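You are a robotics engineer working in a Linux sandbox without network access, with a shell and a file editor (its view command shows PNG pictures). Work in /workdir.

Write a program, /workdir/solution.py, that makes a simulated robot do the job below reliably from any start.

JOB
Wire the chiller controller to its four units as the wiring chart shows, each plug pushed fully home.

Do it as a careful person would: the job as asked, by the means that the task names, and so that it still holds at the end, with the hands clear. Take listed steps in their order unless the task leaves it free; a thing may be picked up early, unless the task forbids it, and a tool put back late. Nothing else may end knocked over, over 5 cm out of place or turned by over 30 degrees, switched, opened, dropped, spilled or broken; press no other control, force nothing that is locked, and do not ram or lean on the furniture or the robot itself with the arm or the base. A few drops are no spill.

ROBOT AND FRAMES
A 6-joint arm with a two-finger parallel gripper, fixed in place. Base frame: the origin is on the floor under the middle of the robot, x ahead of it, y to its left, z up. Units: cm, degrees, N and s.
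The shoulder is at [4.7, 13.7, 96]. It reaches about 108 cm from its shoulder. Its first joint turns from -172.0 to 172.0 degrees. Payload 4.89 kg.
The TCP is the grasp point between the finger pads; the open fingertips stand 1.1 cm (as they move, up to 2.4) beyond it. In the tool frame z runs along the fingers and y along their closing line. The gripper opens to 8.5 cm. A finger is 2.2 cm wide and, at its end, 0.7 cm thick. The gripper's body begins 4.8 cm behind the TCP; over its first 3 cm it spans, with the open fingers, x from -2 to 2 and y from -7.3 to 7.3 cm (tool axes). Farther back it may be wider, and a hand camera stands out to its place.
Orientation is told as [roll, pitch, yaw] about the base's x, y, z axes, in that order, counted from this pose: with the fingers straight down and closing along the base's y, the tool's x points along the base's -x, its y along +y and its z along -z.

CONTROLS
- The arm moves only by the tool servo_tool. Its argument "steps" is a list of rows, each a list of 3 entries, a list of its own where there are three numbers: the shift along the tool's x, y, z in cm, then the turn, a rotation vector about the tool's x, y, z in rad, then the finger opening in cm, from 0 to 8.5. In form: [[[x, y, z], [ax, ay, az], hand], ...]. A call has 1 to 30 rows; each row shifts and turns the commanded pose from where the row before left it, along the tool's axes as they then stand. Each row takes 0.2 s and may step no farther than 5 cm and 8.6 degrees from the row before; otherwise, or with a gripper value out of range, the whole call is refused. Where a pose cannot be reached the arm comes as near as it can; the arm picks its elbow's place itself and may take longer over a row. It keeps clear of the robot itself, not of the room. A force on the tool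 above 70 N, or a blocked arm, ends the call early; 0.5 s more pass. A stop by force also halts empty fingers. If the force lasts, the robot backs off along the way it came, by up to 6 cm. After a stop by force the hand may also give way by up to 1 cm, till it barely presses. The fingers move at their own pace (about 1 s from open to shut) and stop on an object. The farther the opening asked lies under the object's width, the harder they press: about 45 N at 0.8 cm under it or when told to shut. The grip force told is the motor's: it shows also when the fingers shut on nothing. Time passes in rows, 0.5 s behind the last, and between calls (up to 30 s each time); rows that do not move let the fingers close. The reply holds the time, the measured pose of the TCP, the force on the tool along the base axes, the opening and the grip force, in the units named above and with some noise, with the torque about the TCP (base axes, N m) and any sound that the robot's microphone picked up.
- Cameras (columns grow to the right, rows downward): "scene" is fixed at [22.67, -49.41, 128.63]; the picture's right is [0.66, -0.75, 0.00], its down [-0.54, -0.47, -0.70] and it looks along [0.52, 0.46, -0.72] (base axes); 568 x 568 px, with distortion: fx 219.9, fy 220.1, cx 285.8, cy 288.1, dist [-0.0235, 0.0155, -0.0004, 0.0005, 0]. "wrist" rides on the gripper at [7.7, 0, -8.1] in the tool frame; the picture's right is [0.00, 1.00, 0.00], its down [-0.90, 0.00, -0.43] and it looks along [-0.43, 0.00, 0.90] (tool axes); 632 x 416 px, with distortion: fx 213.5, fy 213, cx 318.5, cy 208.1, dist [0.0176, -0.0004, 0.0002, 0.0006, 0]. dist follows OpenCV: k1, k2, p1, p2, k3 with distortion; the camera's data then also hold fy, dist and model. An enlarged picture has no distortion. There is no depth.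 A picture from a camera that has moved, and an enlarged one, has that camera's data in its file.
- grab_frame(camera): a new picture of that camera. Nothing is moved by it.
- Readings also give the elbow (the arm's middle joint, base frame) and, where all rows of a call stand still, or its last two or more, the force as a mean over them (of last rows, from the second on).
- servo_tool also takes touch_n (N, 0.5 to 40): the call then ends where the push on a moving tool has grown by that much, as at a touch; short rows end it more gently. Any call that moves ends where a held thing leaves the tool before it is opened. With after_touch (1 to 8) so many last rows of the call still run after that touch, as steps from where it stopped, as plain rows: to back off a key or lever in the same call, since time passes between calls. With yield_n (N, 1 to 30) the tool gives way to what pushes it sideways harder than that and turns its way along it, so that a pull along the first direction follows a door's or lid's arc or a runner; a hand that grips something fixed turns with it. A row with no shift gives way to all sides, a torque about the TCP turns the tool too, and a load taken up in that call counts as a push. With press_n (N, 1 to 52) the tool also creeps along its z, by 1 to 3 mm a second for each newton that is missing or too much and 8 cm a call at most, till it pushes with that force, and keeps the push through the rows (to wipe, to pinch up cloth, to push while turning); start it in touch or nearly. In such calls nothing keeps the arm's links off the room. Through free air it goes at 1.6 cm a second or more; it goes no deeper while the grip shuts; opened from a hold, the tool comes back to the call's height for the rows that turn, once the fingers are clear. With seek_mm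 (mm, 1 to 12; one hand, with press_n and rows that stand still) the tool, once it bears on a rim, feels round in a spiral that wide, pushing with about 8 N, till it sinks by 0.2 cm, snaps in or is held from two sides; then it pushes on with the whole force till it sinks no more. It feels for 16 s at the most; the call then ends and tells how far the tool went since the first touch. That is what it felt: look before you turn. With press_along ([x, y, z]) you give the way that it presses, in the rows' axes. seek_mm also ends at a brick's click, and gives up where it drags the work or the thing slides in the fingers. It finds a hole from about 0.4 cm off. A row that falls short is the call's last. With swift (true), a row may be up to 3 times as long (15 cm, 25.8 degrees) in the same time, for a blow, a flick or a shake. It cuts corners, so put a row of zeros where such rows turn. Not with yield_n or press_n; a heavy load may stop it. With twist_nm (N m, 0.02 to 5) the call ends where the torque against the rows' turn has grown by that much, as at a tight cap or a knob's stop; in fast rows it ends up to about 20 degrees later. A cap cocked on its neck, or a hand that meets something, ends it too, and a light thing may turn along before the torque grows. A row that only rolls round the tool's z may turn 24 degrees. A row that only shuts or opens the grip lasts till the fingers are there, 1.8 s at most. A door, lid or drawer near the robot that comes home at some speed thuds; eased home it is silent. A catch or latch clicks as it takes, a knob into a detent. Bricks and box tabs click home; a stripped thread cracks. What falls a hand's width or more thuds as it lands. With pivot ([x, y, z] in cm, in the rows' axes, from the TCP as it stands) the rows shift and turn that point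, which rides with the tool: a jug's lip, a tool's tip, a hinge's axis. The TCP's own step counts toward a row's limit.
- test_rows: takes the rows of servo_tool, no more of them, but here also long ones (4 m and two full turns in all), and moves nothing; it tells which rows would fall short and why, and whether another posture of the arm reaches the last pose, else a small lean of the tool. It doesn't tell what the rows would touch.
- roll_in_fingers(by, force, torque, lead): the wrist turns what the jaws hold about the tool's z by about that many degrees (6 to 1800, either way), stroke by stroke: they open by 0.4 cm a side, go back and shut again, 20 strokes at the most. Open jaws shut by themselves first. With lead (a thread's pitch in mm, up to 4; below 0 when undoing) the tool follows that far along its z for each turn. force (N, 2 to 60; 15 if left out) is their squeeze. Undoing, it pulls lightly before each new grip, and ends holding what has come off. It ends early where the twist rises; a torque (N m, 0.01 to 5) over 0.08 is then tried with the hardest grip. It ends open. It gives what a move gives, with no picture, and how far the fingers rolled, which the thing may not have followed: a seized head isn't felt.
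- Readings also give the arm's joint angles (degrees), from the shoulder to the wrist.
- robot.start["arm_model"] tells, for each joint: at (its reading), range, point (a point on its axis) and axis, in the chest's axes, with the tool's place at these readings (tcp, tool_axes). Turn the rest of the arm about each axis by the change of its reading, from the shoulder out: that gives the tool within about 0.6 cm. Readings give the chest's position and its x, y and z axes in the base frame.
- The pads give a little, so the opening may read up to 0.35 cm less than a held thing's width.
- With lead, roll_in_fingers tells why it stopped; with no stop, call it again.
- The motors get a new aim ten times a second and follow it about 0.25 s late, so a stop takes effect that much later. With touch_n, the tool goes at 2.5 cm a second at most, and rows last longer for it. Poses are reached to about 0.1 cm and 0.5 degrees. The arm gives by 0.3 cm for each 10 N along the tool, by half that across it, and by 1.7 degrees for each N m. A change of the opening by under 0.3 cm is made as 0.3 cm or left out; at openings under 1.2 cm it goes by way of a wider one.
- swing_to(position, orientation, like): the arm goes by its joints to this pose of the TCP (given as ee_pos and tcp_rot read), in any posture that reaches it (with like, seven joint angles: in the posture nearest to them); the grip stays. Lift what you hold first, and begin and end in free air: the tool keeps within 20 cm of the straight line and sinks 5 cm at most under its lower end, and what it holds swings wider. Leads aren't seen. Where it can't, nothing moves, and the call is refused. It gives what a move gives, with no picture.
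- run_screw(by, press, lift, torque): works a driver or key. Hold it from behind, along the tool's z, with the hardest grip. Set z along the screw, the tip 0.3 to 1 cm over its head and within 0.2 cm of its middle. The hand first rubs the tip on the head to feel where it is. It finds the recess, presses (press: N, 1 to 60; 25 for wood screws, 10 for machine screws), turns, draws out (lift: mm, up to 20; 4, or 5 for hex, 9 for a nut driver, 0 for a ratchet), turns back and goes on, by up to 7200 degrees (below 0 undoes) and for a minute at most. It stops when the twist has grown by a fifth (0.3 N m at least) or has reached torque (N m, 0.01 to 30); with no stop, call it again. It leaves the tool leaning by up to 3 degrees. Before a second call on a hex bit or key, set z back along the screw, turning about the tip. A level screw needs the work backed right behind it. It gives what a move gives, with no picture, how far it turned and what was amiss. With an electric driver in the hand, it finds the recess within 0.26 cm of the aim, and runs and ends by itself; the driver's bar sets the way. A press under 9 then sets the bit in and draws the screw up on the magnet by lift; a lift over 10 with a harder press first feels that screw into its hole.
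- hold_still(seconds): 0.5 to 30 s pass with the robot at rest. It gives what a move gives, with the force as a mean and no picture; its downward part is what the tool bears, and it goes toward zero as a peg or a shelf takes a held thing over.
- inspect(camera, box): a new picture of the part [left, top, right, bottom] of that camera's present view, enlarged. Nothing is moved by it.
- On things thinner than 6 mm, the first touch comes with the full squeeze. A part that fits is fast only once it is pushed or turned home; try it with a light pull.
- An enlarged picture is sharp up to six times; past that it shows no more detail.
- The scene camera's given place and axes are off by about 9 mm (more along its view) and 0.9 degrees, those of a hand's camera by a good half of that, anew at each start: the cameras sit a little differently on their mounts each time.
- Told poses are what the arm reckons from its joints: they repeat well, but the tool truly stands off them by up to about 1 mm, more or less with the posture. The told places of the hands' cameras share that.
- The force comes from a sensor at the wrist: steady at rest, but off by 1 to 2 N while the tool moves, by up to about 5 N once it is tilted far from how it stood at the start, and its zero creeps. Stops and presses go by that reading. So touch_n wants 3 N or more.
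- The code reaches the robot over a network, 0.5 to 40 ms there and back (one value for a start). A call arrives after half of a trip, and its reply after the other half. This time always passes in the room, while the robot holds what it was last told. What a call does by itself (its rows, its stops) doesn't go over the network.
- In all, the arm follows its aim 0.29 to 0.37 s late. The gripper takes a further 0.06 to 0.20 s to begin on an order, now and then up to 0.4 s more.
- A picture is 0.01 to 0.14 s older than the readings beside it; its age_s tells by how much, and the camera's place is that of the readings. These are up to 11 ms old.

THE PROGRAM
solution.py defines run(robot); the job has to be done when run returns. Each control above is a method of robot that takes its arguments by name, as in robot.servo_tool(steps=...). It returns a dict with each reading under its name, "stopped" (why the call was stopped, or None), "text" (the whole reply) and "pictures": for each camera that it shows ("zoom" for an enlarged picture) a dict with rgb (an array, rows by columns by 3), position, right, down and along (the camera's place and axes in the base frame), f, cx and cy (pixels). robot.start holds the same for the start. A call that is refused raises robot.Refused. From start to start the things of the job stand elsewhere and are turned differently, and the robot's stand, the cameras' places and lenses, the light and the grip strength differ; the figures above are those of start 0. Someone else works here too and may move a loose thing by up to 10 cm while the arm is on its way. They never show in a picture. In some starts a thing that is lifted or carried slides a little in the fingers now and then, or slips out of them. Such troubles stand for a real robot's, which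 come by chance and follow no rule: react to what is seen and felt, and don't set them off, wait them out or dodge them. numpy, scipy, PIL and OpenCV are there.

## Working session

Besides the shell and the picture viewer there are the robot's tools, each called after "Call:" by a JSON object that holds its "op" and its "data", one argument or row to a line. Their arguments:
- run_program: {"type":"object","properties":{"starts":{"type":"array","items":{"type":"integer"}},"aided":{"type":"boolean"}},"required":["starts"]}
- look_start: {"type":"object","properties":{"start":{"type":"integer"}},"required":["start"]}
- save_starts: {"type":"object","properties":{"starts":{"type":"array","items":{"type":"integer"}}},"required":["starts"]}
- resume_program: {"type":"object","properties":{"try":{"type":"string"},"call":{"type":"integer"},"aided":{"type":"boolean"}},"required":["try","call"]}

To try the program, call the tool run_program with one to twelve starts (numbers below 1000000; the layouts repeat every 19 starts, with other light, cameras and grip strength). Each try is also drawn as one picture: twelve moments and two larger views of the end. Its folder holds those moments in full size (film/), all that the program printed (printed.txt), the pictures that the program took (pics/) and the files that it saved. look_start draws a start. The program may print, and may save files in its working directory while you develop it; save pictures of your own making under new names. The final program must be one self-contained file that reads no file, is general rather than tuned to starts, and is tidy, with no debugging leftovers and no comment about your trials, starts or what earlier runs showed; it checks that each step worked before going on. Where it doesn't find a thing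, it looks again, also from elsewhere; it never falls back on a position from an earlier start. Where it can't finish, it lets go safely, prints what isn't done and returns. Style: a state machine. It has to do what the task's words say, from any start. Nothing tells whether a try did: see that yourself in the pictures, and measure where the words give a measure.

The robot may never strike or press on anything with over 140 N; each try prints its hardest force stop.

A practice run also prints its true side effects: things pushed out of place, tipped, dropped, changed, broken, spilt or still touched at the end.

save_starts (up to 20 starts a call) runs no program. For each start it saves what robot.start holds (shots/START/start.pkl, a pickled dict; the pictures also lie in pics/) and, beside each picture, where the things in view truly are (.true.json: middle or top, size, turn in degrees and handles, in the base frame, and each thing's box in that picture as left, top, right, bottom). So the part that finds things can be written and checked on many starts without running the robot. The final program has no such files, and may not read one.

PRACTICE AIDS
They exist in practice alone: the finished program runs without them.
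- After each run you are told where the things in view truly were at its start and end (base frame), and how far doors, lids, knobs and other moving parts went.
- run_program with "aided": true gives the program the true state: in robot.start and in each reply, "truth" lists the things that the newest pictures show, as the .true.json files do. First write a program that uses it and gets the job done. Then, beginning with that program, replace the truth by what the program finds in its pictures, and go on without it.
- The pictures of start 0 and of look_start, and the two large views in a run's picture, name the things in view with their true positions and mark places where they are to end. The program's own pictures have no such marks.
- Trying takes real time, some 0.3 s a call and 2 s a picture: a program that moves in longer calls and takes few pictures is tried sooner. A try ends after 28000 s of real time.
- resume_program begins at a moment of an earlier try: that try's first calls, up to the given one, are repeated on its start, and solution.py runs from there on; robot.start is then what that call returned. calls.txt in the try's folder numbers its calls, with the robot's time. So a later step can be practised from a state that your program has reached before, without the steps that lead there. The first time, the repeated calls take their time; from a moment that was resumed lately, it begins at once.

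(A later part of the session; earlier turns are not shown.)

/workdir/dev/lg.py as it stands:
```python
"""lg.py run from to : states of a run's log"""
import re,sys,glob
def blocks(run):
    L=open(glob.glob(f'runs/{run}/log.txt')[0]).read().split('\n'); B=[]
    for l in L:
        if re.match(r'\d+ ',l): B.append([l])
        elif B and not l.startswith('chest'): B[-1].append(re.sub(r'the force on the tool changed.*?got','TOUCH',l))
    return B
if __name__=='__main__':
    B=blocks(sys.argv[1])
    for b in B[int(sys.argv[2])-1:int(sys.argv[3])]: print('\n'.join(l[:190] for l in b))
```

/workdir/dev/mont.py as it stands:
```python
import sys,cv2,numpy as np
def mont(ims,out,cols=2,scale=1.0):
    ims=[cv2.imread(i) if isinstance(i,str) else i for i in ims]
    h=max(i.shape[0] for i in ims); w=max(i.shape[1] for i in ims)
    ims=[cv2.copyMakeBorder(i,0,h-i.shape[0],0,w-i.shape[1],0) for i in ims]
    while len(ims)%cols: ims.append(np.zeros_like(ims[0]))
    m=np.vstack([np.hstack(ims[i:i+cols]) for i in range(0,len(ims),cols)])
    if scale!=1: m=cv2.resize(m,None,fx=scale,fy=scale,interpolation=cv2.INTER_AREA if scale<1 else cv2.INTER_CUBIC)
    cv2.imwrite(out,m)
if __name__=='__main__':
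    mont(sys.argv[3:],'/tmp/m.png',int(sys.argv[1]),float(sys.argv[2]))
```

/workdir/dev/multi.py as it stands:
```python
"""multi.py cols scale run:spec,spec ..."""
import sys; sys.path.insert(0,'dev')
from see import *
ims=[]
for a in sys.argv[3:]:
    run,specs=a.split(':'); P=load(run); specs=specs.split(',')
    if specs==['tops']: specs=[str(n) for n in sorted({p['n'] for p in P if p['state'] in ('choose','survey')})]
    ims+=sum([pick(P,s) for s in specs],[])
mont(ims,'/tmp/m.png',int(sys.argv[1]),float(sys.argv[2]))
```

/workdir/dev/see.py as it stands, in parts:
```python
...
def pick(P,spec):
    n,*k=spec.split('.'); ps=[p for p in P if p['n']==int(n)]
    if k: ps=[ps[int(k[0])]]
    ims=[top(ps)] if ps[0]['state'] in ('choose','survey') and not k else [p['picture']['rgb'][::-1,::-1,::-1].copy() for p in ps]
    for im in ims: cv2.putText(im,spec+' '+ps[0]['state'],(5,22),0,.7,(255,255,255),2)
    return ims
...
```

Call:
{"op": "run_program", "data": {
  "starts": [11,12,13,15,16,17,18,14],
  "aided": true
}}

```text
start 11: the program ran to its end; ended at 1003 s after 442 calls; force stops 0; side effects: none; picture: runs/017_start11/film.png
truly, at the start (base frame, cm): red lead middle [41.2, -31.4, 74.3]; red plug middle [52.5, -38.0, 74.8], turned -134.0 degrees; red plug middle [48.3, -42.4, 74.8], turned -134.0 degrees; blue lead middle [56.5, -11.2, 74.3]; blue plug middle [63.8, -22.1, 74.8], turned -160.0 degrees; blue plug middle [58.2, -24.2, 74.8], turned -160.0 degrees; yellow lead middle [68.6, 3.6, 74.3]; yellow plug middle [80.7, -1.4, 74.8], turned -126.0 degrees; yellow plug middle [77.2, -6.3, 74.8], turned -126.0 degrees; green lead middle [66.1, -6.4, 74.3]; green plug middle [74.9, -16.1, 74.8], turned -151.0 degrees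; green plug middle [69.7, -19.0, 74.8], turned -151.0 degrees
truly, at the end (base frame, cm): red lead middle [65.5, -14.4, 76.0]; red plug middle [62.5, -30.7, 76.9], turned -136.0 degrees; red plug middle [79.9, -13.4, 77.0], turned -9.0 degrees; blue lead middle [70.3, -8.1, 76.9]; blue plug middle [88.4, -4.9, 77.0], turned -135.0 degrees; blue plug middle [68.7, -24.6, 77.0], turned -135.0 degrees; yellow lead middle [55.1, -22.4, 75.3]; yellow plug middle [71.8, -21.5, 77.0], turned -134.0 degrees; yellow plug middle [54.4, -38.9, 77.0], turned -135.0 degrees; green lead middle [48.2, -30.5, 75.7]; green plug middle [65.6, -27.7, 77.0], turned 135.0 degrees; wiring chart middle [93.1, -38.7, 87.3], turned -134.0 degrees; cracked impeller middle [122.8, 0.3, 75.4], turned -135.0 degrees; scrap tray middle [112.5, 22.6, 75.5], turned -135.0 degrees
CHECK 0.05/1.0 -0.00/1.0 -0.10/0.9 -0.02/0.7 -0.03/1.0 -0.01/1.0 -0.01/0.7 0.04/1.0
PUSH 10 21 13 10 19 19 15 13
SUMMARY filled 8 {"the fingers don't get to a plug": 1} cpu 31

start 12: the program ran to its end; ended at 986 s after 428 calls; force stops 0; side effects: none; picture: runs/017_start12/film.png
truly, at the start (base frame, cm): red lead middle [34.8, -34.9, 74.3]; red plug middle [47.9, -34.0, 74.8], turned -99.0 degrees; red plug middle [46.9, -39.9, 74.8], turned -99.0 degrees; blue lead middle [55.9, -16.1, 74.3]; blue plug middle [64.0, -26.4, 74.8], turned -155.0 degrees; blue plug middle [58.5, -28.9, 74.8], turned -155.0 degrees; yellow lead middle [72.7, 4.0, 74.3]; yellow plug middle [81.6, -5.7, 74.8], turned -151.0 degrees; yellow plug middle [76.3, -8.6, 74.8], turned -151.0 degrees; green lead middle [68.6, -11.5, 74.3]; green plug middle [78.1, -20.5, 74.8], turned -147.0 degrees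; green plug middle [73.0, -23.8, 74.8], turned -147.0 degrees
truly, at the end (base frame, cm): red lead middle [66.7, -17.9, 75.1]; red plug middle [83.4, -17.0, 77.0], turned -134.0 degrees; red plug middle [66.0, -34.3, 77.0], turned -135.0 degrees; blue lead middle [74.5, -10.9, 76.0]; blue plug middle [72.2, -28.1, 76.9], turned 133.0 degrees; blue plug middle [91.9, -8.5, 77.0], turned 45.0 degrees; yellow lead middle [58.9, -25.7, 75.8]; yellow plug middle [75.3, -25.0, 77.0], turned -135.0 degrees; yellow plug middle [57.9, -42.4, 77.0], turned -135.0 degrees; green lead middle [52.1, -34.5, 75.9]; green plug middle [49.5, -50.9, 77.0], turned 113.0 degrees; green plug middle [69.1, -31.3, 77.0], turned -134.0 degrees; wiring chart middle [90.1, -45.5, 87.3], turned -142.0 degrees; cracked impeller middle [126.3, -3.3, 75.4], turned -135.0 degrees; scrap tray middle [116.0, 19.0, 75.5], turned -135.0 degrees
CHECK -0.02/1.0 0.02/1.0 -0.04/1.0 -0.02/1.0 -0.07/0.7 0.01/1.0 -0.02/1.0 0.03/1.0
PUSH 14 23 18 22 12 17 24 13
SUMMARY filled 8 {} cpu 27

start 13: the program ran to its end; ended at 1129 s after 451 calls; force stops 0; side effects: none; picture: runs/017_start13/film.png
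truly, at the start (base frame, cm): red lead middle [53.5, -32.6, 74.3]; red plug middle [62.3, -42.3, 74.8], turned -151.0 degrees; red plug middle [57.0, -45.2, 74.8], turned -151.0 degrees; blue lead middle [61.1, -21.4, 74.3]; blue plug middle [73.6, -25.3, 74.8], turned -121.0 degrees; blue plug middle [70.6, -30.5, 74.8], turned -121.0 degrees; yellow lead middle [77.1, -1.4, 74.4]; yellow plug middle [88.0, -6.9, 74.8], turned -128.0 degrees; yellow plug middle [85.8, -12.0, 74.8], turned -132.0 degrees; green lead middle [73.0, -3.3, 74.4]; green plug middle [80.2, -14.6, 74.8], turned -168.0 degrees; green plug middle [74.1, -16.0, 74.8], turned -152.0 degrees
truly, at the end (base frame, cm): red lead middle [75.3, -19.5, 75.9]; red plug middle [73.1, -34.3, 77.0], turned 162.0 degrees; red plug middle [90.5, -17.0, 77.0], turned -135.0 degrees; blue lead middle [81.7, -10.9, 75.3]; blue plug middle [99.0, -8.5, 77.0], turned -135.0 degrees; blue plug middle [79.3, -28.1, 77.0], turned -135.0 degrees; yellow lead middle [66.6, -29.6, 75.7]; yellow plug middle [65.0, -42.4, 76.9], turned 135.0 degrees; yellow plug middle [82.4, -25.0, 77.0], turned -133.0 degrees; green lead middle [63.0, -34.0, 76.1]; green plug middle [56.5, -50.9, 76.9], turned -65.0 degrees; green plug middle [76.2, -31.2, 76.9], turned -35.0 degrees; wiring chart middle [97.0, -44.6, 87.3], turned -128.0 degrees
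CHECK -0.04/0.8 -0.04/0.9 -0.03/0.9 -0.07/0.9 0.01/1.0 0.01/1.0 0.02/1.0 0.02/1.0
PUSH 22 23 26 21 21 18 18 13
SUMMARY filled 8 {"the plugs can't be laid clear": 1} cpu 32

start 15: the program ran to its end; ended at 1253 s after 507 calls; force stops 0; side effects: none; picture: runs/017_start15/film.png
truly, at the start (base frame, cm): red lead middle [38.3, -43.3, 74.3]; red plug middle [45.4, -54.3, 74.8], turned -161.0 degrees; red plug middle [39.7, -56.3, 74.8], turned -161.0 degrees; blue lead middle [44.0, -35.2, 74.4]; blue plug middle [55.0, -41.7, 74.9], turned -135.0 degrees; blue plug middle [51.2, -46.3, 74.8], turned -134.0 degrees; yellow lead middle [71.9, -5.2, 74.3]; yellow plug middle [79.5, -15.8, 74.8], turned -157.0 degrees; yellow plug middle [74.0, -18.1, 74.8], turned -157.0 degrees; green lead middle [52.4, -32.3, 74.5]; green plug middle [65.3, -35.4, 74.8], turned -117.0 degrees; green plug middle [62.2, -40.6, 74.8], turned -118.0 degrees
truly, at the end (base frame, cm): red lead middle [60.7, -32.0, 76.0]; red plug middle [58.9, -48.5, 76.9], turned -135.0 degrees; blue lead middle [67.5, -25.0, 75.2]; blue plug middle [65.2, -42.2, 77.0], turned -136.0 degrees; yellow lead middle [51.8, -40.8, 76.3]; yellow plug middle [50.9, -56.5, 76.9], turned 136.0 degrees; yellow plug middle [68.2, -39.2, 77.0], turned -134.0 degrees; green lead middle [44.6, -48.1, 75.8]; green plug middle [42.4, -65.0, 77.0], turned 45.0 degrees; green plug middle [62.0, -45.4, 77.0], turned 46.0 degrees; wiring chart middle [81.5, -59.5, 87.3], turned -132.0 degrees
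CHECK -0.08/1.0 -0.05/0.9 0.03/1.0 -0.01/1.0 -0.01/1.0 -0.04/0.9 -0.04/0.9 0.00/1.0
PUSH 14 19 25 23 19 16 18 27
SUMMARY filled 8 {"the fingers don't get to a plug": 1, "the plugs can't be laid clear": 2, "a plug can't be gripped": 1} cpu 36

start 16: the program ran to its end; ended at 1019 s after 429 calls; force stops 0; side effects: none; picture: runs/017_start16/film.png
truly, at the start (base frame, cm): red lead middle [36.5, -42.3, 74.3]; red plug middle [49.6, -43.5, 74.8], turned -109.0 degrees; red plug middle [47.7, -49.2, 74.8], turned -109.0 degrees; blue lead middle [51.0, -21.7, 74.3]; blue plug middle [64.1, -21.7, 74.8], turned -103.0 degrees; blue plug middle [62.7, -27.6, 74.8], turned -103.0 degrees; yellow lead middle [77.7, 4.1, 74.3]; yellow plug middle [84.6, -7.1, 74.8], turned -162.0 degrees; yellow plug middle [78.9, -9.0, 74.8], turned -162.0 degrees; green lead middle [70.6, -5.0, 74.3]; green plug middle [77.0, -16.4, 74.8], turned -164.0 degrees; green plug middle [71.3, -18.1, 74.8], turned -164.0 degrees
truly, at the end (base frame, cm): red lead middle [68.4, -19.4, 75.4]; red plug middle [66.0, -34.3, 77.0], turned -136.0 degrees; red plug middle [83.4, -16.9, 77.0], turned -135.0 degrees; blue lead middle [74.5, -10.9, 75.5]; blue plug middle [91.9, -8.5, 77.0], turned -135.0 degrees; blue plug middle [72.2, -28.1, 77.0], turned -135.0 degrees; yellow lead middle [58.8, -25.8, 75.3]; yellow plug middle [75.3, -25.0, 77.0], turned -134.0 degrees; yellow plug middle [58.0, -42.4, 77.0], turned -135.0 degrees; green lead middle [52.1, -34.2, 76.1]; green plug middle [49.5, -50.9, 76.9], turned 131.0 degrees; green plug middle [69.1, -31.2, 77.0], turned -134.0 degrees; wiring chart middle [94.3, -41.4, 87.3], turned -131.0 degrees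; cracked impeller middle [126.3, -3.2, 75.4], turned -135.0 degrees; scrap tray middle [116.0, 19.0, 75.5], turned -135.0 degrees
CHECK -0.02/1.0 0.02/1.0 0.01/1.0 0.02/1.0 -0.01/1.0 -0.05/1.0 -0.00/1.0 -0.04/1.0
PUSH 15 23 22 17 20 22 11 26
SUMMARY filled 8 {} cpu 28

start 17: the program ran to its end; ended at 1001 s after 427 calls; force stops 0; side effects: none; picture: runs/017_start17/film.png
truly, at the start (base frame, cm): red lead middle [35.3, -36.7, 74.3]; red plug middle [42.4, -47.7, 74.8], turned -161.0 degrees; red plug middle [36.7, -49.7, 74.8], turned -161.0 degrees; blue lead middle [42.1, -24.3, 74.3]; blue plug middle [54.7, -27.8, 74.8], turned -119.0 degrees; blue plug middle [51.8, -33.1, 74.8], turned -119.0 degrees; yellow lead middle [60.8, -1.7, 74.3]; yellow plug middle [72.7, -7.0, 74.8], turned -127.0 degrees; yellow plug middle [69.0, -11.8, 74.8], turned -127.0 degrees; green lead middle [60.1, -18.4, 74.3]; green plug middle [73.0, -19.9, 74.8], turned -110.0 degrees; green plug middle [71.0, -25.5, 74.8], turned -110.0 degrees
truly, at the end (base frame, cm): red lead middle [62.0, -24.9, 76.3]; red plug middle [59.0, -41.4, 77.0], turned -136.0 degrees; red plug middle [76.3, -24.0, 76.9], turned -36.0 degrees; blue lead middle [66.8, -18.7, 77.1]; blue plug middle [84.8, -15.5, 77.0], turned -135.0 degrees; blue plug middle [65.2, -35.2, 77.0], turned -135.0 degrees; yellow lead middle [51.9, -33.6, 76.1]; yellow plug middle [50.9, -49.4, 76.9], turned 125.0 degrees; yellow plug middle [68.2, -32.1, 77.0], turned -134.0 degrees; green lead middle [46.8, -42.5, 76.1]; green plug middle [42.4, -57.9, 77.1], turned -135.0 degrees; green plug middle [62.0, -38.3, 77.0], turned -49.0 degrees; cracked impeller middle [119.2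, -10.3, 75.4], turned -135.0 degrees; scrap tray middle [109.0, 12.0, 75.5], turned -135.0 degrees
CHECK -0.00/1.0 -0.01/0.9 0.04/1.0 -0.01/0.8 0.02/1.0 -0.07/1.0 -0.03/0.9 0.06/1.0
PUSH 20 16 14 11 25 18 17 18
SUMMARY filled 8 {} cpu 29

start 18: the program ran to its end; ended at 1002 s after 424 calls; force stops 0; side effects: none; picture: runs/017_start18/film.png
truly, at the start (base frame, cm): red lead middle [43.0, -39.3, 74.3]; red plug middle [56.1, -39.2, 74.8], turned -103.0 degrees; red plug middle [54.8, -45.1, 74.8], turned -103.0 degrees; blue lead middle [64.6, -13.8, 74.3]; blue plug middle [72.5, -24.2, 74.8], turned -156.0 degrees; blue plug middle [67.0, -26.7, 74.8], turned -156.0 degrees; yellow lead middle [81.7, -3.4, 74.3]; yellow plug middle [93.3, -11.0, 74.8], turned -129.0 degrees; yellow plug middle [87.6, -14.0, 74.8], turned -131.0 degrees; green lead middle [74.1, -7.7, 74.3]; green plug middle [83.2, -16.9, 74.8], turned -145.0 degrees; green plug middle [78.4, -20.2, 74.8], turned -150.0 degrees
truly, at the end (base frame, cm): red lead middle [73.9, -17.6, 75.6]; red plug middle [90.5, -17.0, 77.0], turned -135.0 degrees; red plug middle [73.1, -34.3, 77.0], turned -136.0 degrees; blue lead middle [82.3, -11.1, 76.1]; blue plug middle [79.3, -28.1, 77.0], turned -135.0 degrees; blue plug middle [98.9, -8.5, 76.9], turned -37.0 degrees; yellow lead middle [66.0, -28.0, 76.0]; yellow plug middle [65.0, -42.4, 76.9], turned 134.0 degrees; yellow plug middle [82.3, -25.0, 77.0], turned -133.0 degrees; green lead middle [59.7, -33.0, 76.8]; green plug middle [76.2, -31.3, 77.0], turned -135.0 degrees; green plug middle [56.5, -50.9, 77.0], turned -135.0 degrees; wiring chart middle [95.4, -47.3, 87.3], turned -131.0 degrees
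CHECK 0.06/1.0 -0.04/0.9 -0.01/1.0 0.03/1.0 0.02/1.0 -0.01/1.0 0.01/1.0 -0.07/1.0
PUSH 18 15 17 13 13 24 23 9
SUMMARY filled 8 {} cpu 28

start 14: the program ran to its end; ended at 1033 s after 445 calls; force stops 0; side effects: none; picture: runs/017_start14/film.png
truly, at the start (base frame, cm): red lead middle [39.4, -39.5, 74.3]; red plug middle [46.5, -50.5, 74.8], turned -161.0 degrees; red plug middle [40.8, -52.5, 74.8], turned -161.0 degrees; blue lead middle [56.5, -26.3, 74.3]; blue plug middle [62.6, -37.8, 74.8], turned -165.0 degrees; blue plug middle [56.8, -39.4, 74.8], turned -165.0 degrees; yellow lead middle [65.9, -18.9, 74.6]; yellow plug middle [78.2, -19.6, 74.8], turned -106.0 degrees; yellow plug middle [78.1, -25.1, 74.8], turned -114.0 degrees; green lead middle [64.4, -22.1, 74.6]; green plug middle [74.2, -30.7, 74.8], turned -150.0 degrees; green plug middle [69.1, -34.2, 74.8], turned -139.0 degrees
truly, at the end (base frame, cm): red lead middle [65.4, -28.5, 76.2]; red plug middle [62.5, -44.9, 77.0], turned -135.0 degrees; red plug middle [79.9, -27.6, 77.0], turned -14.0 degrees; blue lead middle [70.4, -22.3, 77.2]; blue plug middle [88.4, -19.1, 77.0], turned -135.0 degrees; blue plug middle [68.6, -38.7, 76.9], turned 139.0 degrees; yellow lead middle [55.2, -36.4, 75.2]; yellow plug middle [71.8, -35.6, 77.0], turned -134.0 degrees; green lead middle [48.5, -44.1, 75.5]; green plug middle [65.6, -41.8, 77.0], turned -135.0 degrees; green plug middle [45.9, -61.5, 77.0], turned -135.0 degrees; cracked impeller middle [122.8, -13.8, 75.4], turned -135.0 degrees; wiring chart middle [82.2, -60.4, 87.3], turned -130.0 degrees; scrap tray middle [112.5, 8.4, 75.5], turned -135.0 degrees
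CHECK 0.02/1.0 0.04/1.0 -0.00/1.0 -0.02/1.0 -0.10/0.7 0.01/1.0 0.01/0.7 0.03/1.0
PUSH 21 12 13 14 12 17 22 16
SUMMARY filled 8 {"the plugs can't be laid clear": 1} cpu 30
```

```bash
cd /workdir && python3 dev/cyc.py 017_start15 017_start11 017_start13; python3 dev/cyc.py -o 017_start12 017_start16 017_start17 017_start18 017_start14; python3 dev/lg.py 016_start0 73 82;  python3 dev/lg.py 016_start1 50 51
```

```text
== 017_start15 16 cycles
   5 b(-8.5,-10.5|1,0)>aside{-7,38 -29,46 -6,50}
   13 g(-5.2,10.0|104,0)>aside{-7,-31 -29,-39 -18,-19} z0.84/p-0/c0.57 !the fingers don't get to a
   17 g(-4.1,7.2|-91,-0)>aside{-6,-35 -29,-39 -11,-24} g10/38/0.08/3.5 z2.15/p-14/c0.86 PINCH !a plug can't be gripped
   22 g(-5.2,10.3|-78,1)>aside{-7,-31 -29,-39 -18,-19} g10/38/0.08/3.5 z0.85/p0/c0.53 PINCH PULL_OUT
   28 g(-7.0,15.5|-43,0)>aside{-7,-31 -29,-39 -18,-19}
   36 b(-7.2,49.8|25,-1)>S2{-7,26 -23,10 -2,2}
   47 b(-7.2,25.9|38,0)>S30
   57 g(-8.6,-30.2|12,0)>aside{-6,50 -29,46 -7,38} w1.68
   65 r(-7.1,-20.3|-25,0)>S-7{-7,16 -24,-1 -2,-7}
   76 r(-8.1,13.0|44,0)>S18 w1.68
   86 y(-15.9,29.5|0,0)>S7{-7,-12 -24,3 -2,7}
   97 y(-7.4,-8.7|-42,1)>S-18 g27/0/0.2/3.2 w1.72
   107 g(-8.2,38.3|-31,-0)>S-2{-7,-26 -23,-10 -2,-2} aim[0.60 [0.12, 0.12, -0.07] [0.1, -0.8, 0.1]]
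   118 g(-7.7,-22.7|-25,0)>S-30 aim[0.63 [0.16, 0.11, -0.04] [0.1, -0.5, 0.2]]
   128 g(-7.7,-22.7|-25,-0)>aside
== 017_start11 13 cycles
   5 b(-9.3,-5.0|-24,0)>aside{-7,33 -29,41 -7,49}
   13 g(-4.9,6.8|-16,0)>aside{-9,-38 -29,-26 -25,-4}
   21 r(-3.5,-18.8|2,-0)>S-7{-7,12 -24,-3 -2,-7}
   32 r(-7.5,9.6|41,1)>S18 w1.72
   42 y(-9.5,27.0|9,0)>S7{-7,-12 -24,3 -2,7}
   53 y(-7.4,-7.9|-18,0)>S-18 g20/0/0.55/3.2
   63 g(-7.4,-32.9|-25,0)>S-2{-7,-26 -23,-10 -2,-2} g20/-22/0.2/3.2 pick_up:TOUCH !the fingers don't get to a
   68 g(-9.6,-35.8|-43,0)>S-2{-7,-26 -23,-10 -2,-2} g20/22/0.2/3.2 w1.72
   79 g(-7.2,-25.0|-39,0)>S-30 aim[0.70 [0.06, -0.07, -0.07] [-0.2, -0.6, -0.0]]
   89 b(-8.1,48.0|31,-1)>S2{-7,26 -23,10 -2,2}
   100 b(-7.8,25.4|42,0)>S30
   110 b(-7.8,25.5|42,0)>aside
== 017_start13 13 cycles
   5 b(-7.5,0.1|14,0)>aside{-7,34 -29,26 -14,44}
   13 r(-5.2,-25.7|-16,0)>aside{-7,-37 -29,-29 -25,-6}
   21 y(-8.3,18.1|3,0)>S7{-7,-18 -23,-1 -2,7}
   32 g(-9.7,7.6|-66,0)>aside{-18,-19 -29,-39 -6,-39} g10/0/0.08/2.2 PINCH
   40 y(-8.4,-14.1|-44,0)>S-18 w1.68
   50 g(-16.1,-19.5|63,1)>S-2{-7,-13 -24,2 -2,-2} w1.68
   61 g(-9.0,-10.6|-127,-0)>S-30 z1.54/p-28/c0.95 w1.73 aim[0.86 [-0.18, 0.02, -0.09] [0.2, 3.6, -0.2]]
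   71 r(-8.7,-34.3|-24,0)>S-7{-7,12 -24,-3 -2,-7} w1.68 aim[0.71 [-0.06, 0.03, 0.02] [-0.1, 2.0, 0.3]]
   82 r(-9.2,10.3|61,0)>S18
   92 b(-9.6,33.1|31,-0)>S2{-7,26 -23,10 -2,2}
   103 b(-7.7,25.8|43,0)>S30
   113 b(-7.6,25.9|43,-0)>aside
== 017_start12 12 cycles
   74 y(-6.2,-13.1|-28,0)>S-18 z1.14/p-11/c0.96
   84 b(-9.6,31.0|-32,1)>S2{-7,26 -23,10 -2,2} w1.68 aim[0.83 [-0.02, 0.09, 0.03] [0.1, 3.9, 0.2]]
== 017_start16 12 cycles
== 017_start17 12 cycles
   74 g(-9.3,-21.5|-62,1)>S-30 aim[0.74 [0.21, 0.1, 0.05] [-0.4, -0.9, -0.2]]
== 017_start18 12 cycles
   74 g(-7.8,-22.7|-35,0)>S-30 aim[0.71 [0.19, 0.05, -0.03] [-0.5, -0.9, 0.2]]
   95 b(-7.7,26.9|56,0)>S30 w1.72 aim[0.91 [-0.16, 0.05, 0.05] [-0.0, 3.7, 0.3]]
== 017_start14 13 cycles
   21 y(-6.3,17.0|75,-0)>S7{-7,-10 -24,5 -2,7} g10/0/0.08/2.2 PINCH PULL_OUT
   69 g(-22.3,28.7|67,-1)>S-2{-7,-26 -23,-10 -2,-2} aim[0.80 [-0.08, -0.01, -0.06] [-0.3, -5.0, 0.1]]
   80 g(-7.2,-22.9|-29,0)>S-30 aim[0.67 [0.09, -0.03, -0.07] [-0.3, -0.5, -0.2]]
73 study call 283 t 703.1
   rest r(-15.7,-34.2,1.08|-62,1) conf 0.96 roll 0 err [-0.06  0.07  0.14] yaw -96 tilt 90
    r(-15.7,-34.2,1.08|-62,1) {'front': 0.9, 'lean': 20, 'twist': 0, 'floor': 0.2, 'opening': 3.2}
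74 pick_up call 287 t 711.3
   fit r(-15.7,-34.2,1.00|-61,-1) conf 0.58 d [-0.01  0.05 -0.09] [-0.1  1.3  0.6] err [-0.02  0.09  0.06] yaw -95 tilt 90
   fit r(-15.7,-34.0,1.00|-62,-2) conf 0.93 d [-0.19  0.03  0.01] [ 0.1  0.8 -0.3] err [-0.09  0.27  0.07] yaw -96 tilt 90
   width 1.73 44.6 F [ 0.54 -0.1   0.06] off [-0.01 -0.03  0.08]
75 hoist call 293 t 722.9
   F [ 2.06 -0.9  -1.46] off [ 0.05  0.09 -0.1 ]
76 lay_out call 295 t 744.6
   F [ 0.74 -0.3  -0.37] off [-0.1   0.03 -0.14]
77 aim call 300 t 794.5
   fit r(-4.4,-6.6,2.86|0,-4) conf 0.75 d [-0.06  0.01  0.01] [-0.4  3.5 -0. ] err [-0.35  0.06  0.03] yaw 113 tilt 91
   socket seen [-0.    0.01  0.03]
78 enter call 301 t 794.5
      gap 1.44 F [ 1.17 -0.74 -0.55] yz [-0.04  0.04] w 1.68 
      gap 1.04 F [-3.85 -1.1  -1.67] yz [ 0.   -0.06] w 1.68 
79 push_home call 303 t 798.5
      gap 0.91 F [-7.62 -0.77  0.57] yz [ 0.   -0.08] w 1.68 
      gap 0.82 F [-11.05  -0.38  -0.55] yz [ 0.01 -0.05] w 1.68 
      gap 0.78 F [-17.03  -0.37   2.09] yz [ 0.01 -0.05] w 1.68 
      gap 0.78 F [-3.15 -0.66 -0.49] yz [ 0.01 -0.05] w 1.68 
      gap 0.77 F [-2.8  -0.67 -0.44] yz [ 0.01 -0.05] w 1.68 
      gap 3.44 F [ 1.5  -1.03 -0.31] yz [-0.02  0.07] w 1.68 
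   SETBACK the plugs don't go home
80 give_up_plug call 309 t 808.6
81 lay_down call 310 t 811.6
   ! 311 stopped in row 7: TOUCH None [0.9, -1.3, 0.3]
82 rise call 312 t 815.2
50 study call 204 t 490.7
   rest r(-7.1,-31.2,0.86|-34,0) conf 1.00 roll 1 err [-0.02  0.01  0.04] yaw -0 tilt 90
    r(-10.6,-28.9,0.85|-34,-0) {'front': 1.05, 'lean': 10, 'twist': 0, 'floor': 0.08, 'opening': 2.2}
51 pinch call 208 t 498.9
   SETBACK the plugs can't be laid clear
   width 0.29 43.7 F [-0.03  0.44  0.24] off [-0.05 -0.03  0.04]
```

```bash
cd /workdir && python3 dev/multi.py 3 0.8 016_start1:19,27,38,48,56 016_start3:13,21,29 016_start0:71,83 016_start1:50.1 016_start0:78
```

```text
Traceback (most recent call last):
  File "/workdir/dev/multi.py", line 8, in <module>
    ims+=sum([pick(P,s) for s in specs],[])
              ~~~~^^^^^
  File "/workdir/dev/see.py", line 21, in pick
    ims=[top(ps)] if ps[0]['state'] in ('choose','survey') and not k else [p['picture']['rgb'][::-1,::-1,::-1].copy() for p in ps]
                     ~~^^^
IndexError: list index out of range
```

View /tmp/m.png

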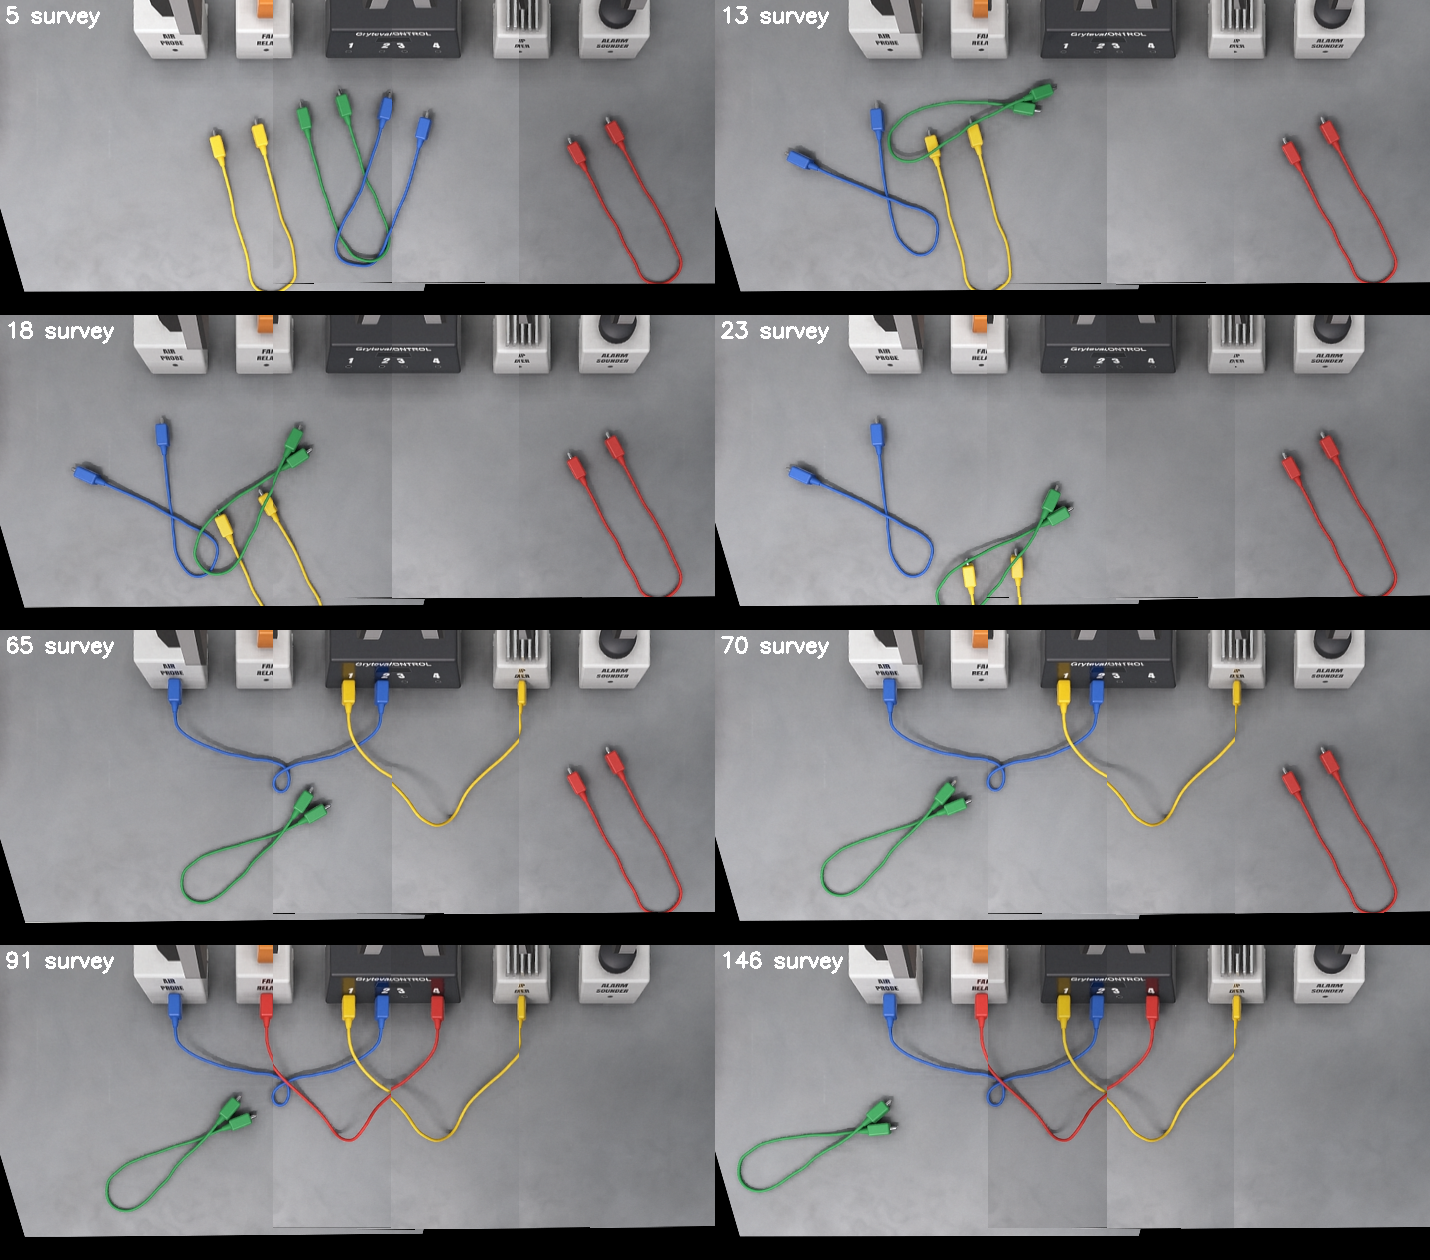

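```bash
cd /workdir && sed -i "s/    if k: ps=\[ps\[int(k\[0\])\]\]/    if not ps: print('no pictures in',spec); return []\n    if k: ps=[ps[int(k[0])]]/" dev/see.py && rm -f /tmp/m.png && python3 dev/multi.py 3 0.8 016_start1:19,27,48,56,50.1 016_start3:13,21,29 016_start0:71,83,77,74
```

```text
(no output)
```

View /tmp/m.png

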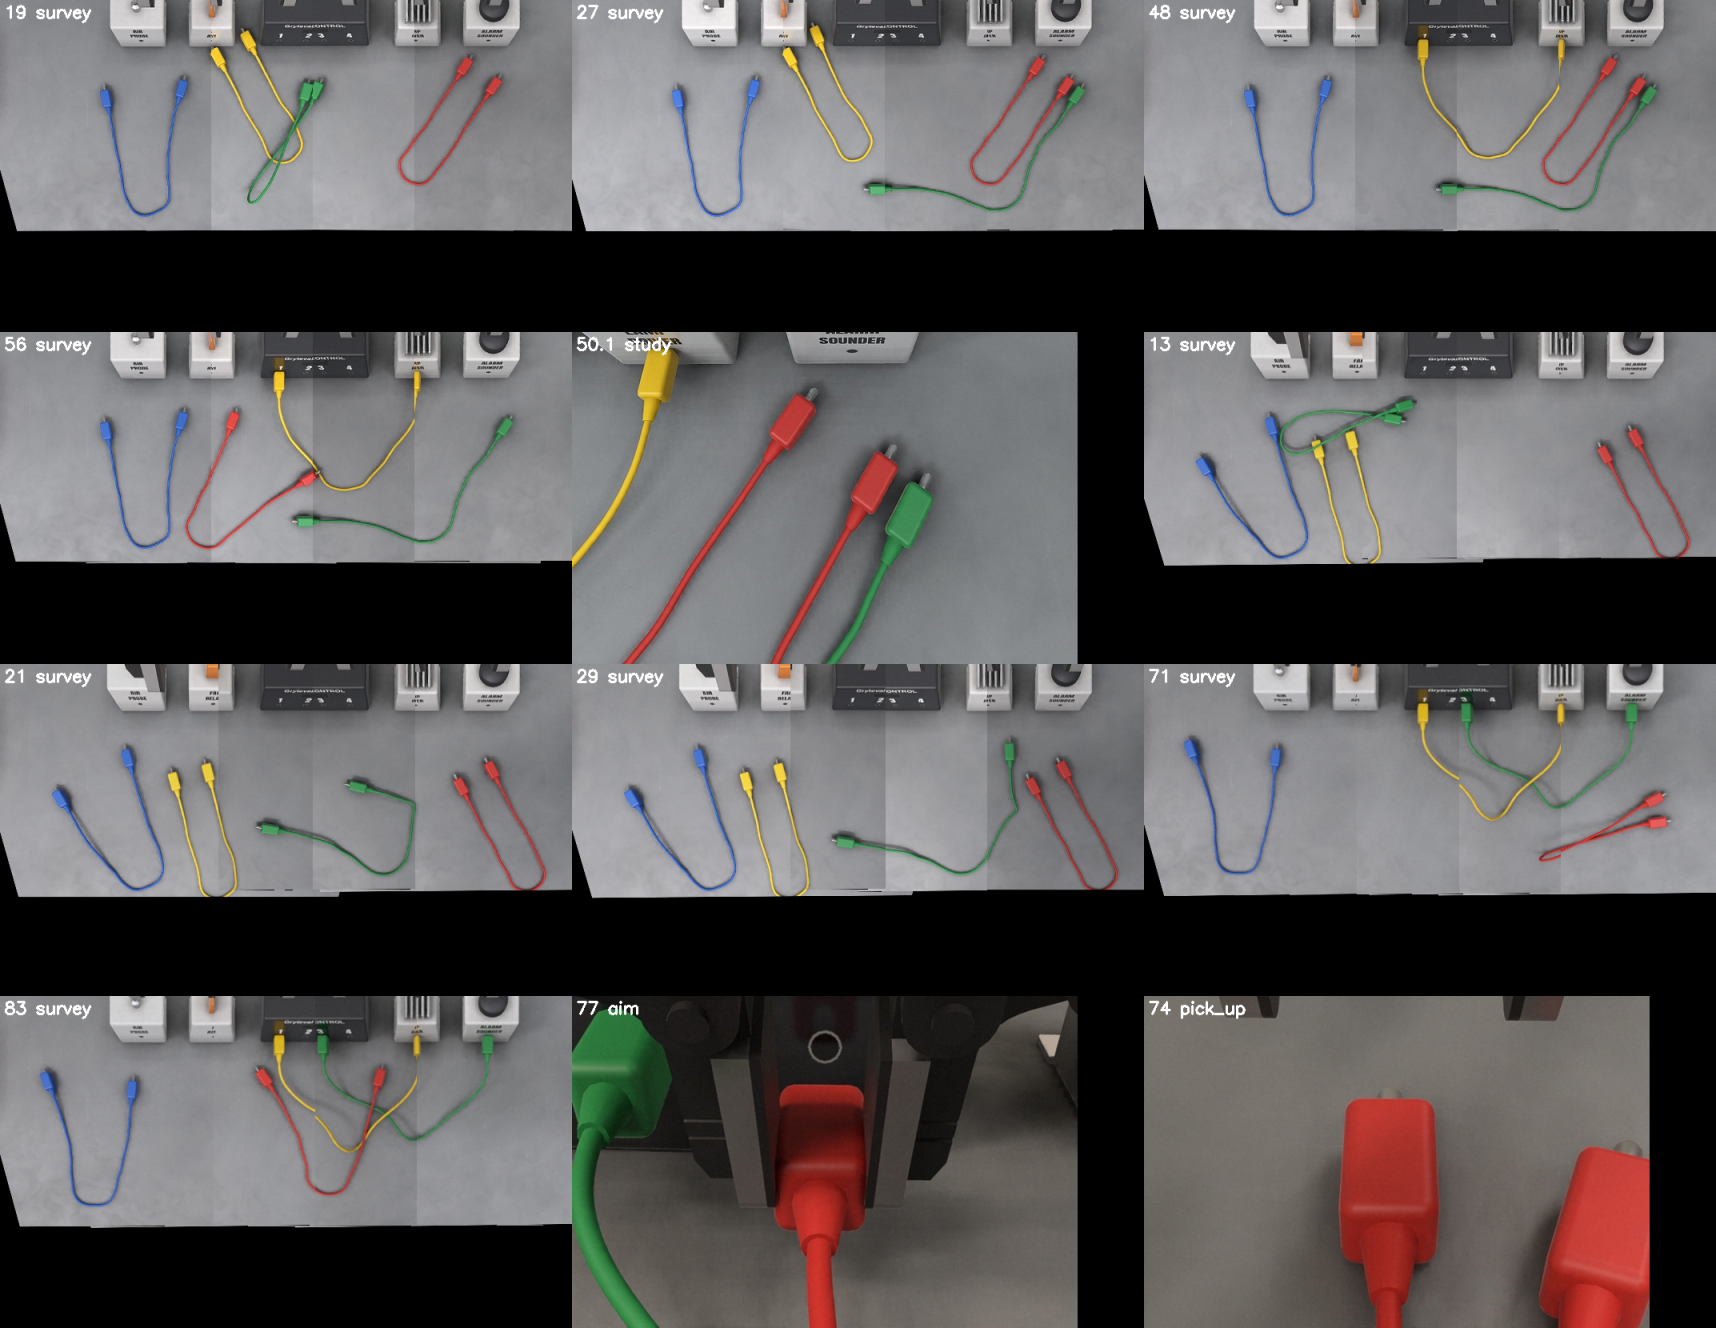

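```bash
cd /workdir && rm -f /tmp/m.png && python3 dev/multi.py 3 0.8 017_start15:5,13,15.1,19.1,28,36,57,86 017_start11:63,65.1 017_start13:21,32,40,50,61; python3 dev/lg.py 017_start11 65 66; python3 dev/lg.py 017_start15 14 26
```

```text
65 study call 261 t 618.4
   rest g(-7.3,-32.9,0.86|-25,1) conf 0.99 roll -6 err [-0.09 -0.13  0.02] yaw -90 tilt 90
    g(-7.3,-32.9,0.86|-25,1) {'front': 0.9, 'lean': 20, 'twist': -22, 'floor': 0.2, 'opening': 3.2}
66 pick_up call 265 t 626.8
   fit g(-7.3,-32.9,0.82|-25,1) conf 0.66 d [-0.01  0.02 -0.04] [2.1 0.4 0.2] err [-0.09 -0.11 -0.02] yaw -90 tilt 90
   fit g(-7.4,-32.8,0.83|-24,0) conf 0.93 d [-0.07  0.06  0.01] [4.6 0.1 1.2] err [-0.13 -0.03 -0.01] yaw -89 tilt 90
   ! 270 stopped in row 9: TOUCH None [0.1, 0.1, 2.8]
   SETBACK the fingers don't get to a plug
14 choose call 83 t 171.9
   loose y(-12.3,25.5,0.85|-23,0) r(-9.7,-25.7,0.85|-26,0) r(-7.1,-20.3,0.84|-25,0) y(-10.0,31.1,0.84|-22,0) g(-4.1,7.2,0.85|-92,-1) b(-9.6,37.9,0.84|-35,0) b(-7.1,49.8,0.84|24,-1) g(-5.2,10
   -> g(-5.2,10.0,0.85|104,0) None g(-17.5,-19.1,0.85|60,0) course [[-7, -31], [-29, -39], [-18, -19]]
15 study call 83 t 171.9
   rest g(-5.2,10.1,0.84|104,-0) conf 0.57 roll 12 err [ 0.08 -0.14  0.07] yaw 12 tilt 90
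   SETBACK the fingers don't get to a plug
16 rise call 87 t 178.1
17 survey call 87 t 178.1
18 choose call 95 t 187.3
   loose y(-12.3,25.5,0.85|-22,0) r(-9.7,-25.7,0.85|-26,1) r(-7.1,-20.3,0.84|-25,0) y(-10.0,31.1,0.84|-22,0) g(-4.1,7.2,0.85|-91,-0) b(-9.6,37.9,0.84|-35,-0) b(-7.2,49.8,0.84|25,-1)
   -> g(-4.1,7.2,0.85|-91,-0) None g(-11.4,-24.2,0.85|40,0) course [[-6, -35], [-29, -39], [-11, -24]]
19 study call 95 t 187.3
   rest g(-4.5,7.4,2.15|-88,-14) conf 0.86 roll -5 err [-0.03  0.11  0.11] yaw -101 tilt 76
    g(-5.7,21.4,0.85|-89,-0) {'front': 1.05, 'lean': 10, 'twist': 38, 'floor': 0.08, 'opening': 3.5300000000000002}
20 pinch call 99 t 193.7
   SETBACK the plugs can't be laid clear
   width 0.0 32.4 F [-1.52 -1.28  4.7 ] off [ 0.03 -0.03  0.19]
   SETBACK a plug can't be gripped
21 rise call 105 t 207.9
22 survey call 106 t 215.1
23 choose call 114 t 223.9
   loose y(-12.3,25.5,0.85|-22,0) r(-9.7,-25.7,0.84|-25,0) r(-7.1,-20.3,0.84|-26,0) y(-10.0,31.1,0.84|-22,0) g(-3.7,7.7,0.85|-85,-0) b(-9.6,37.9,0.84|-35,-0) b(-7.1,49.9,0.84|24,-1) g(-5.2,1
   -> g(-5.2,10.3,0.84|-78,1) None g(-17.5,-19.1,0.85|60,0) course [[-7, -31], [-29, -39], [-18, -19]]
24 study call 114 t 223.9
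   rest g(-5.1,10.3,0.85|-79,0) conf 0.53 roll 1 err [-0.03  0.17  0.07] yaw -167 tilt 90
    g(-7.4,19.2,0.85|-81,-0) {'front': 1.05, 'lean': 10, 'twist': 38, 'floor': 0.08, 'opening': 3.5300000000000002}
25 pinch call 118 t 230.4
   SETBACK the plugs can't be laid clear
   width 0.27 37.2 F [-0.2  -0.23 -0.31] off [-0.02  0.04  0.01]
26 pull_out call 123 t 241.9
```

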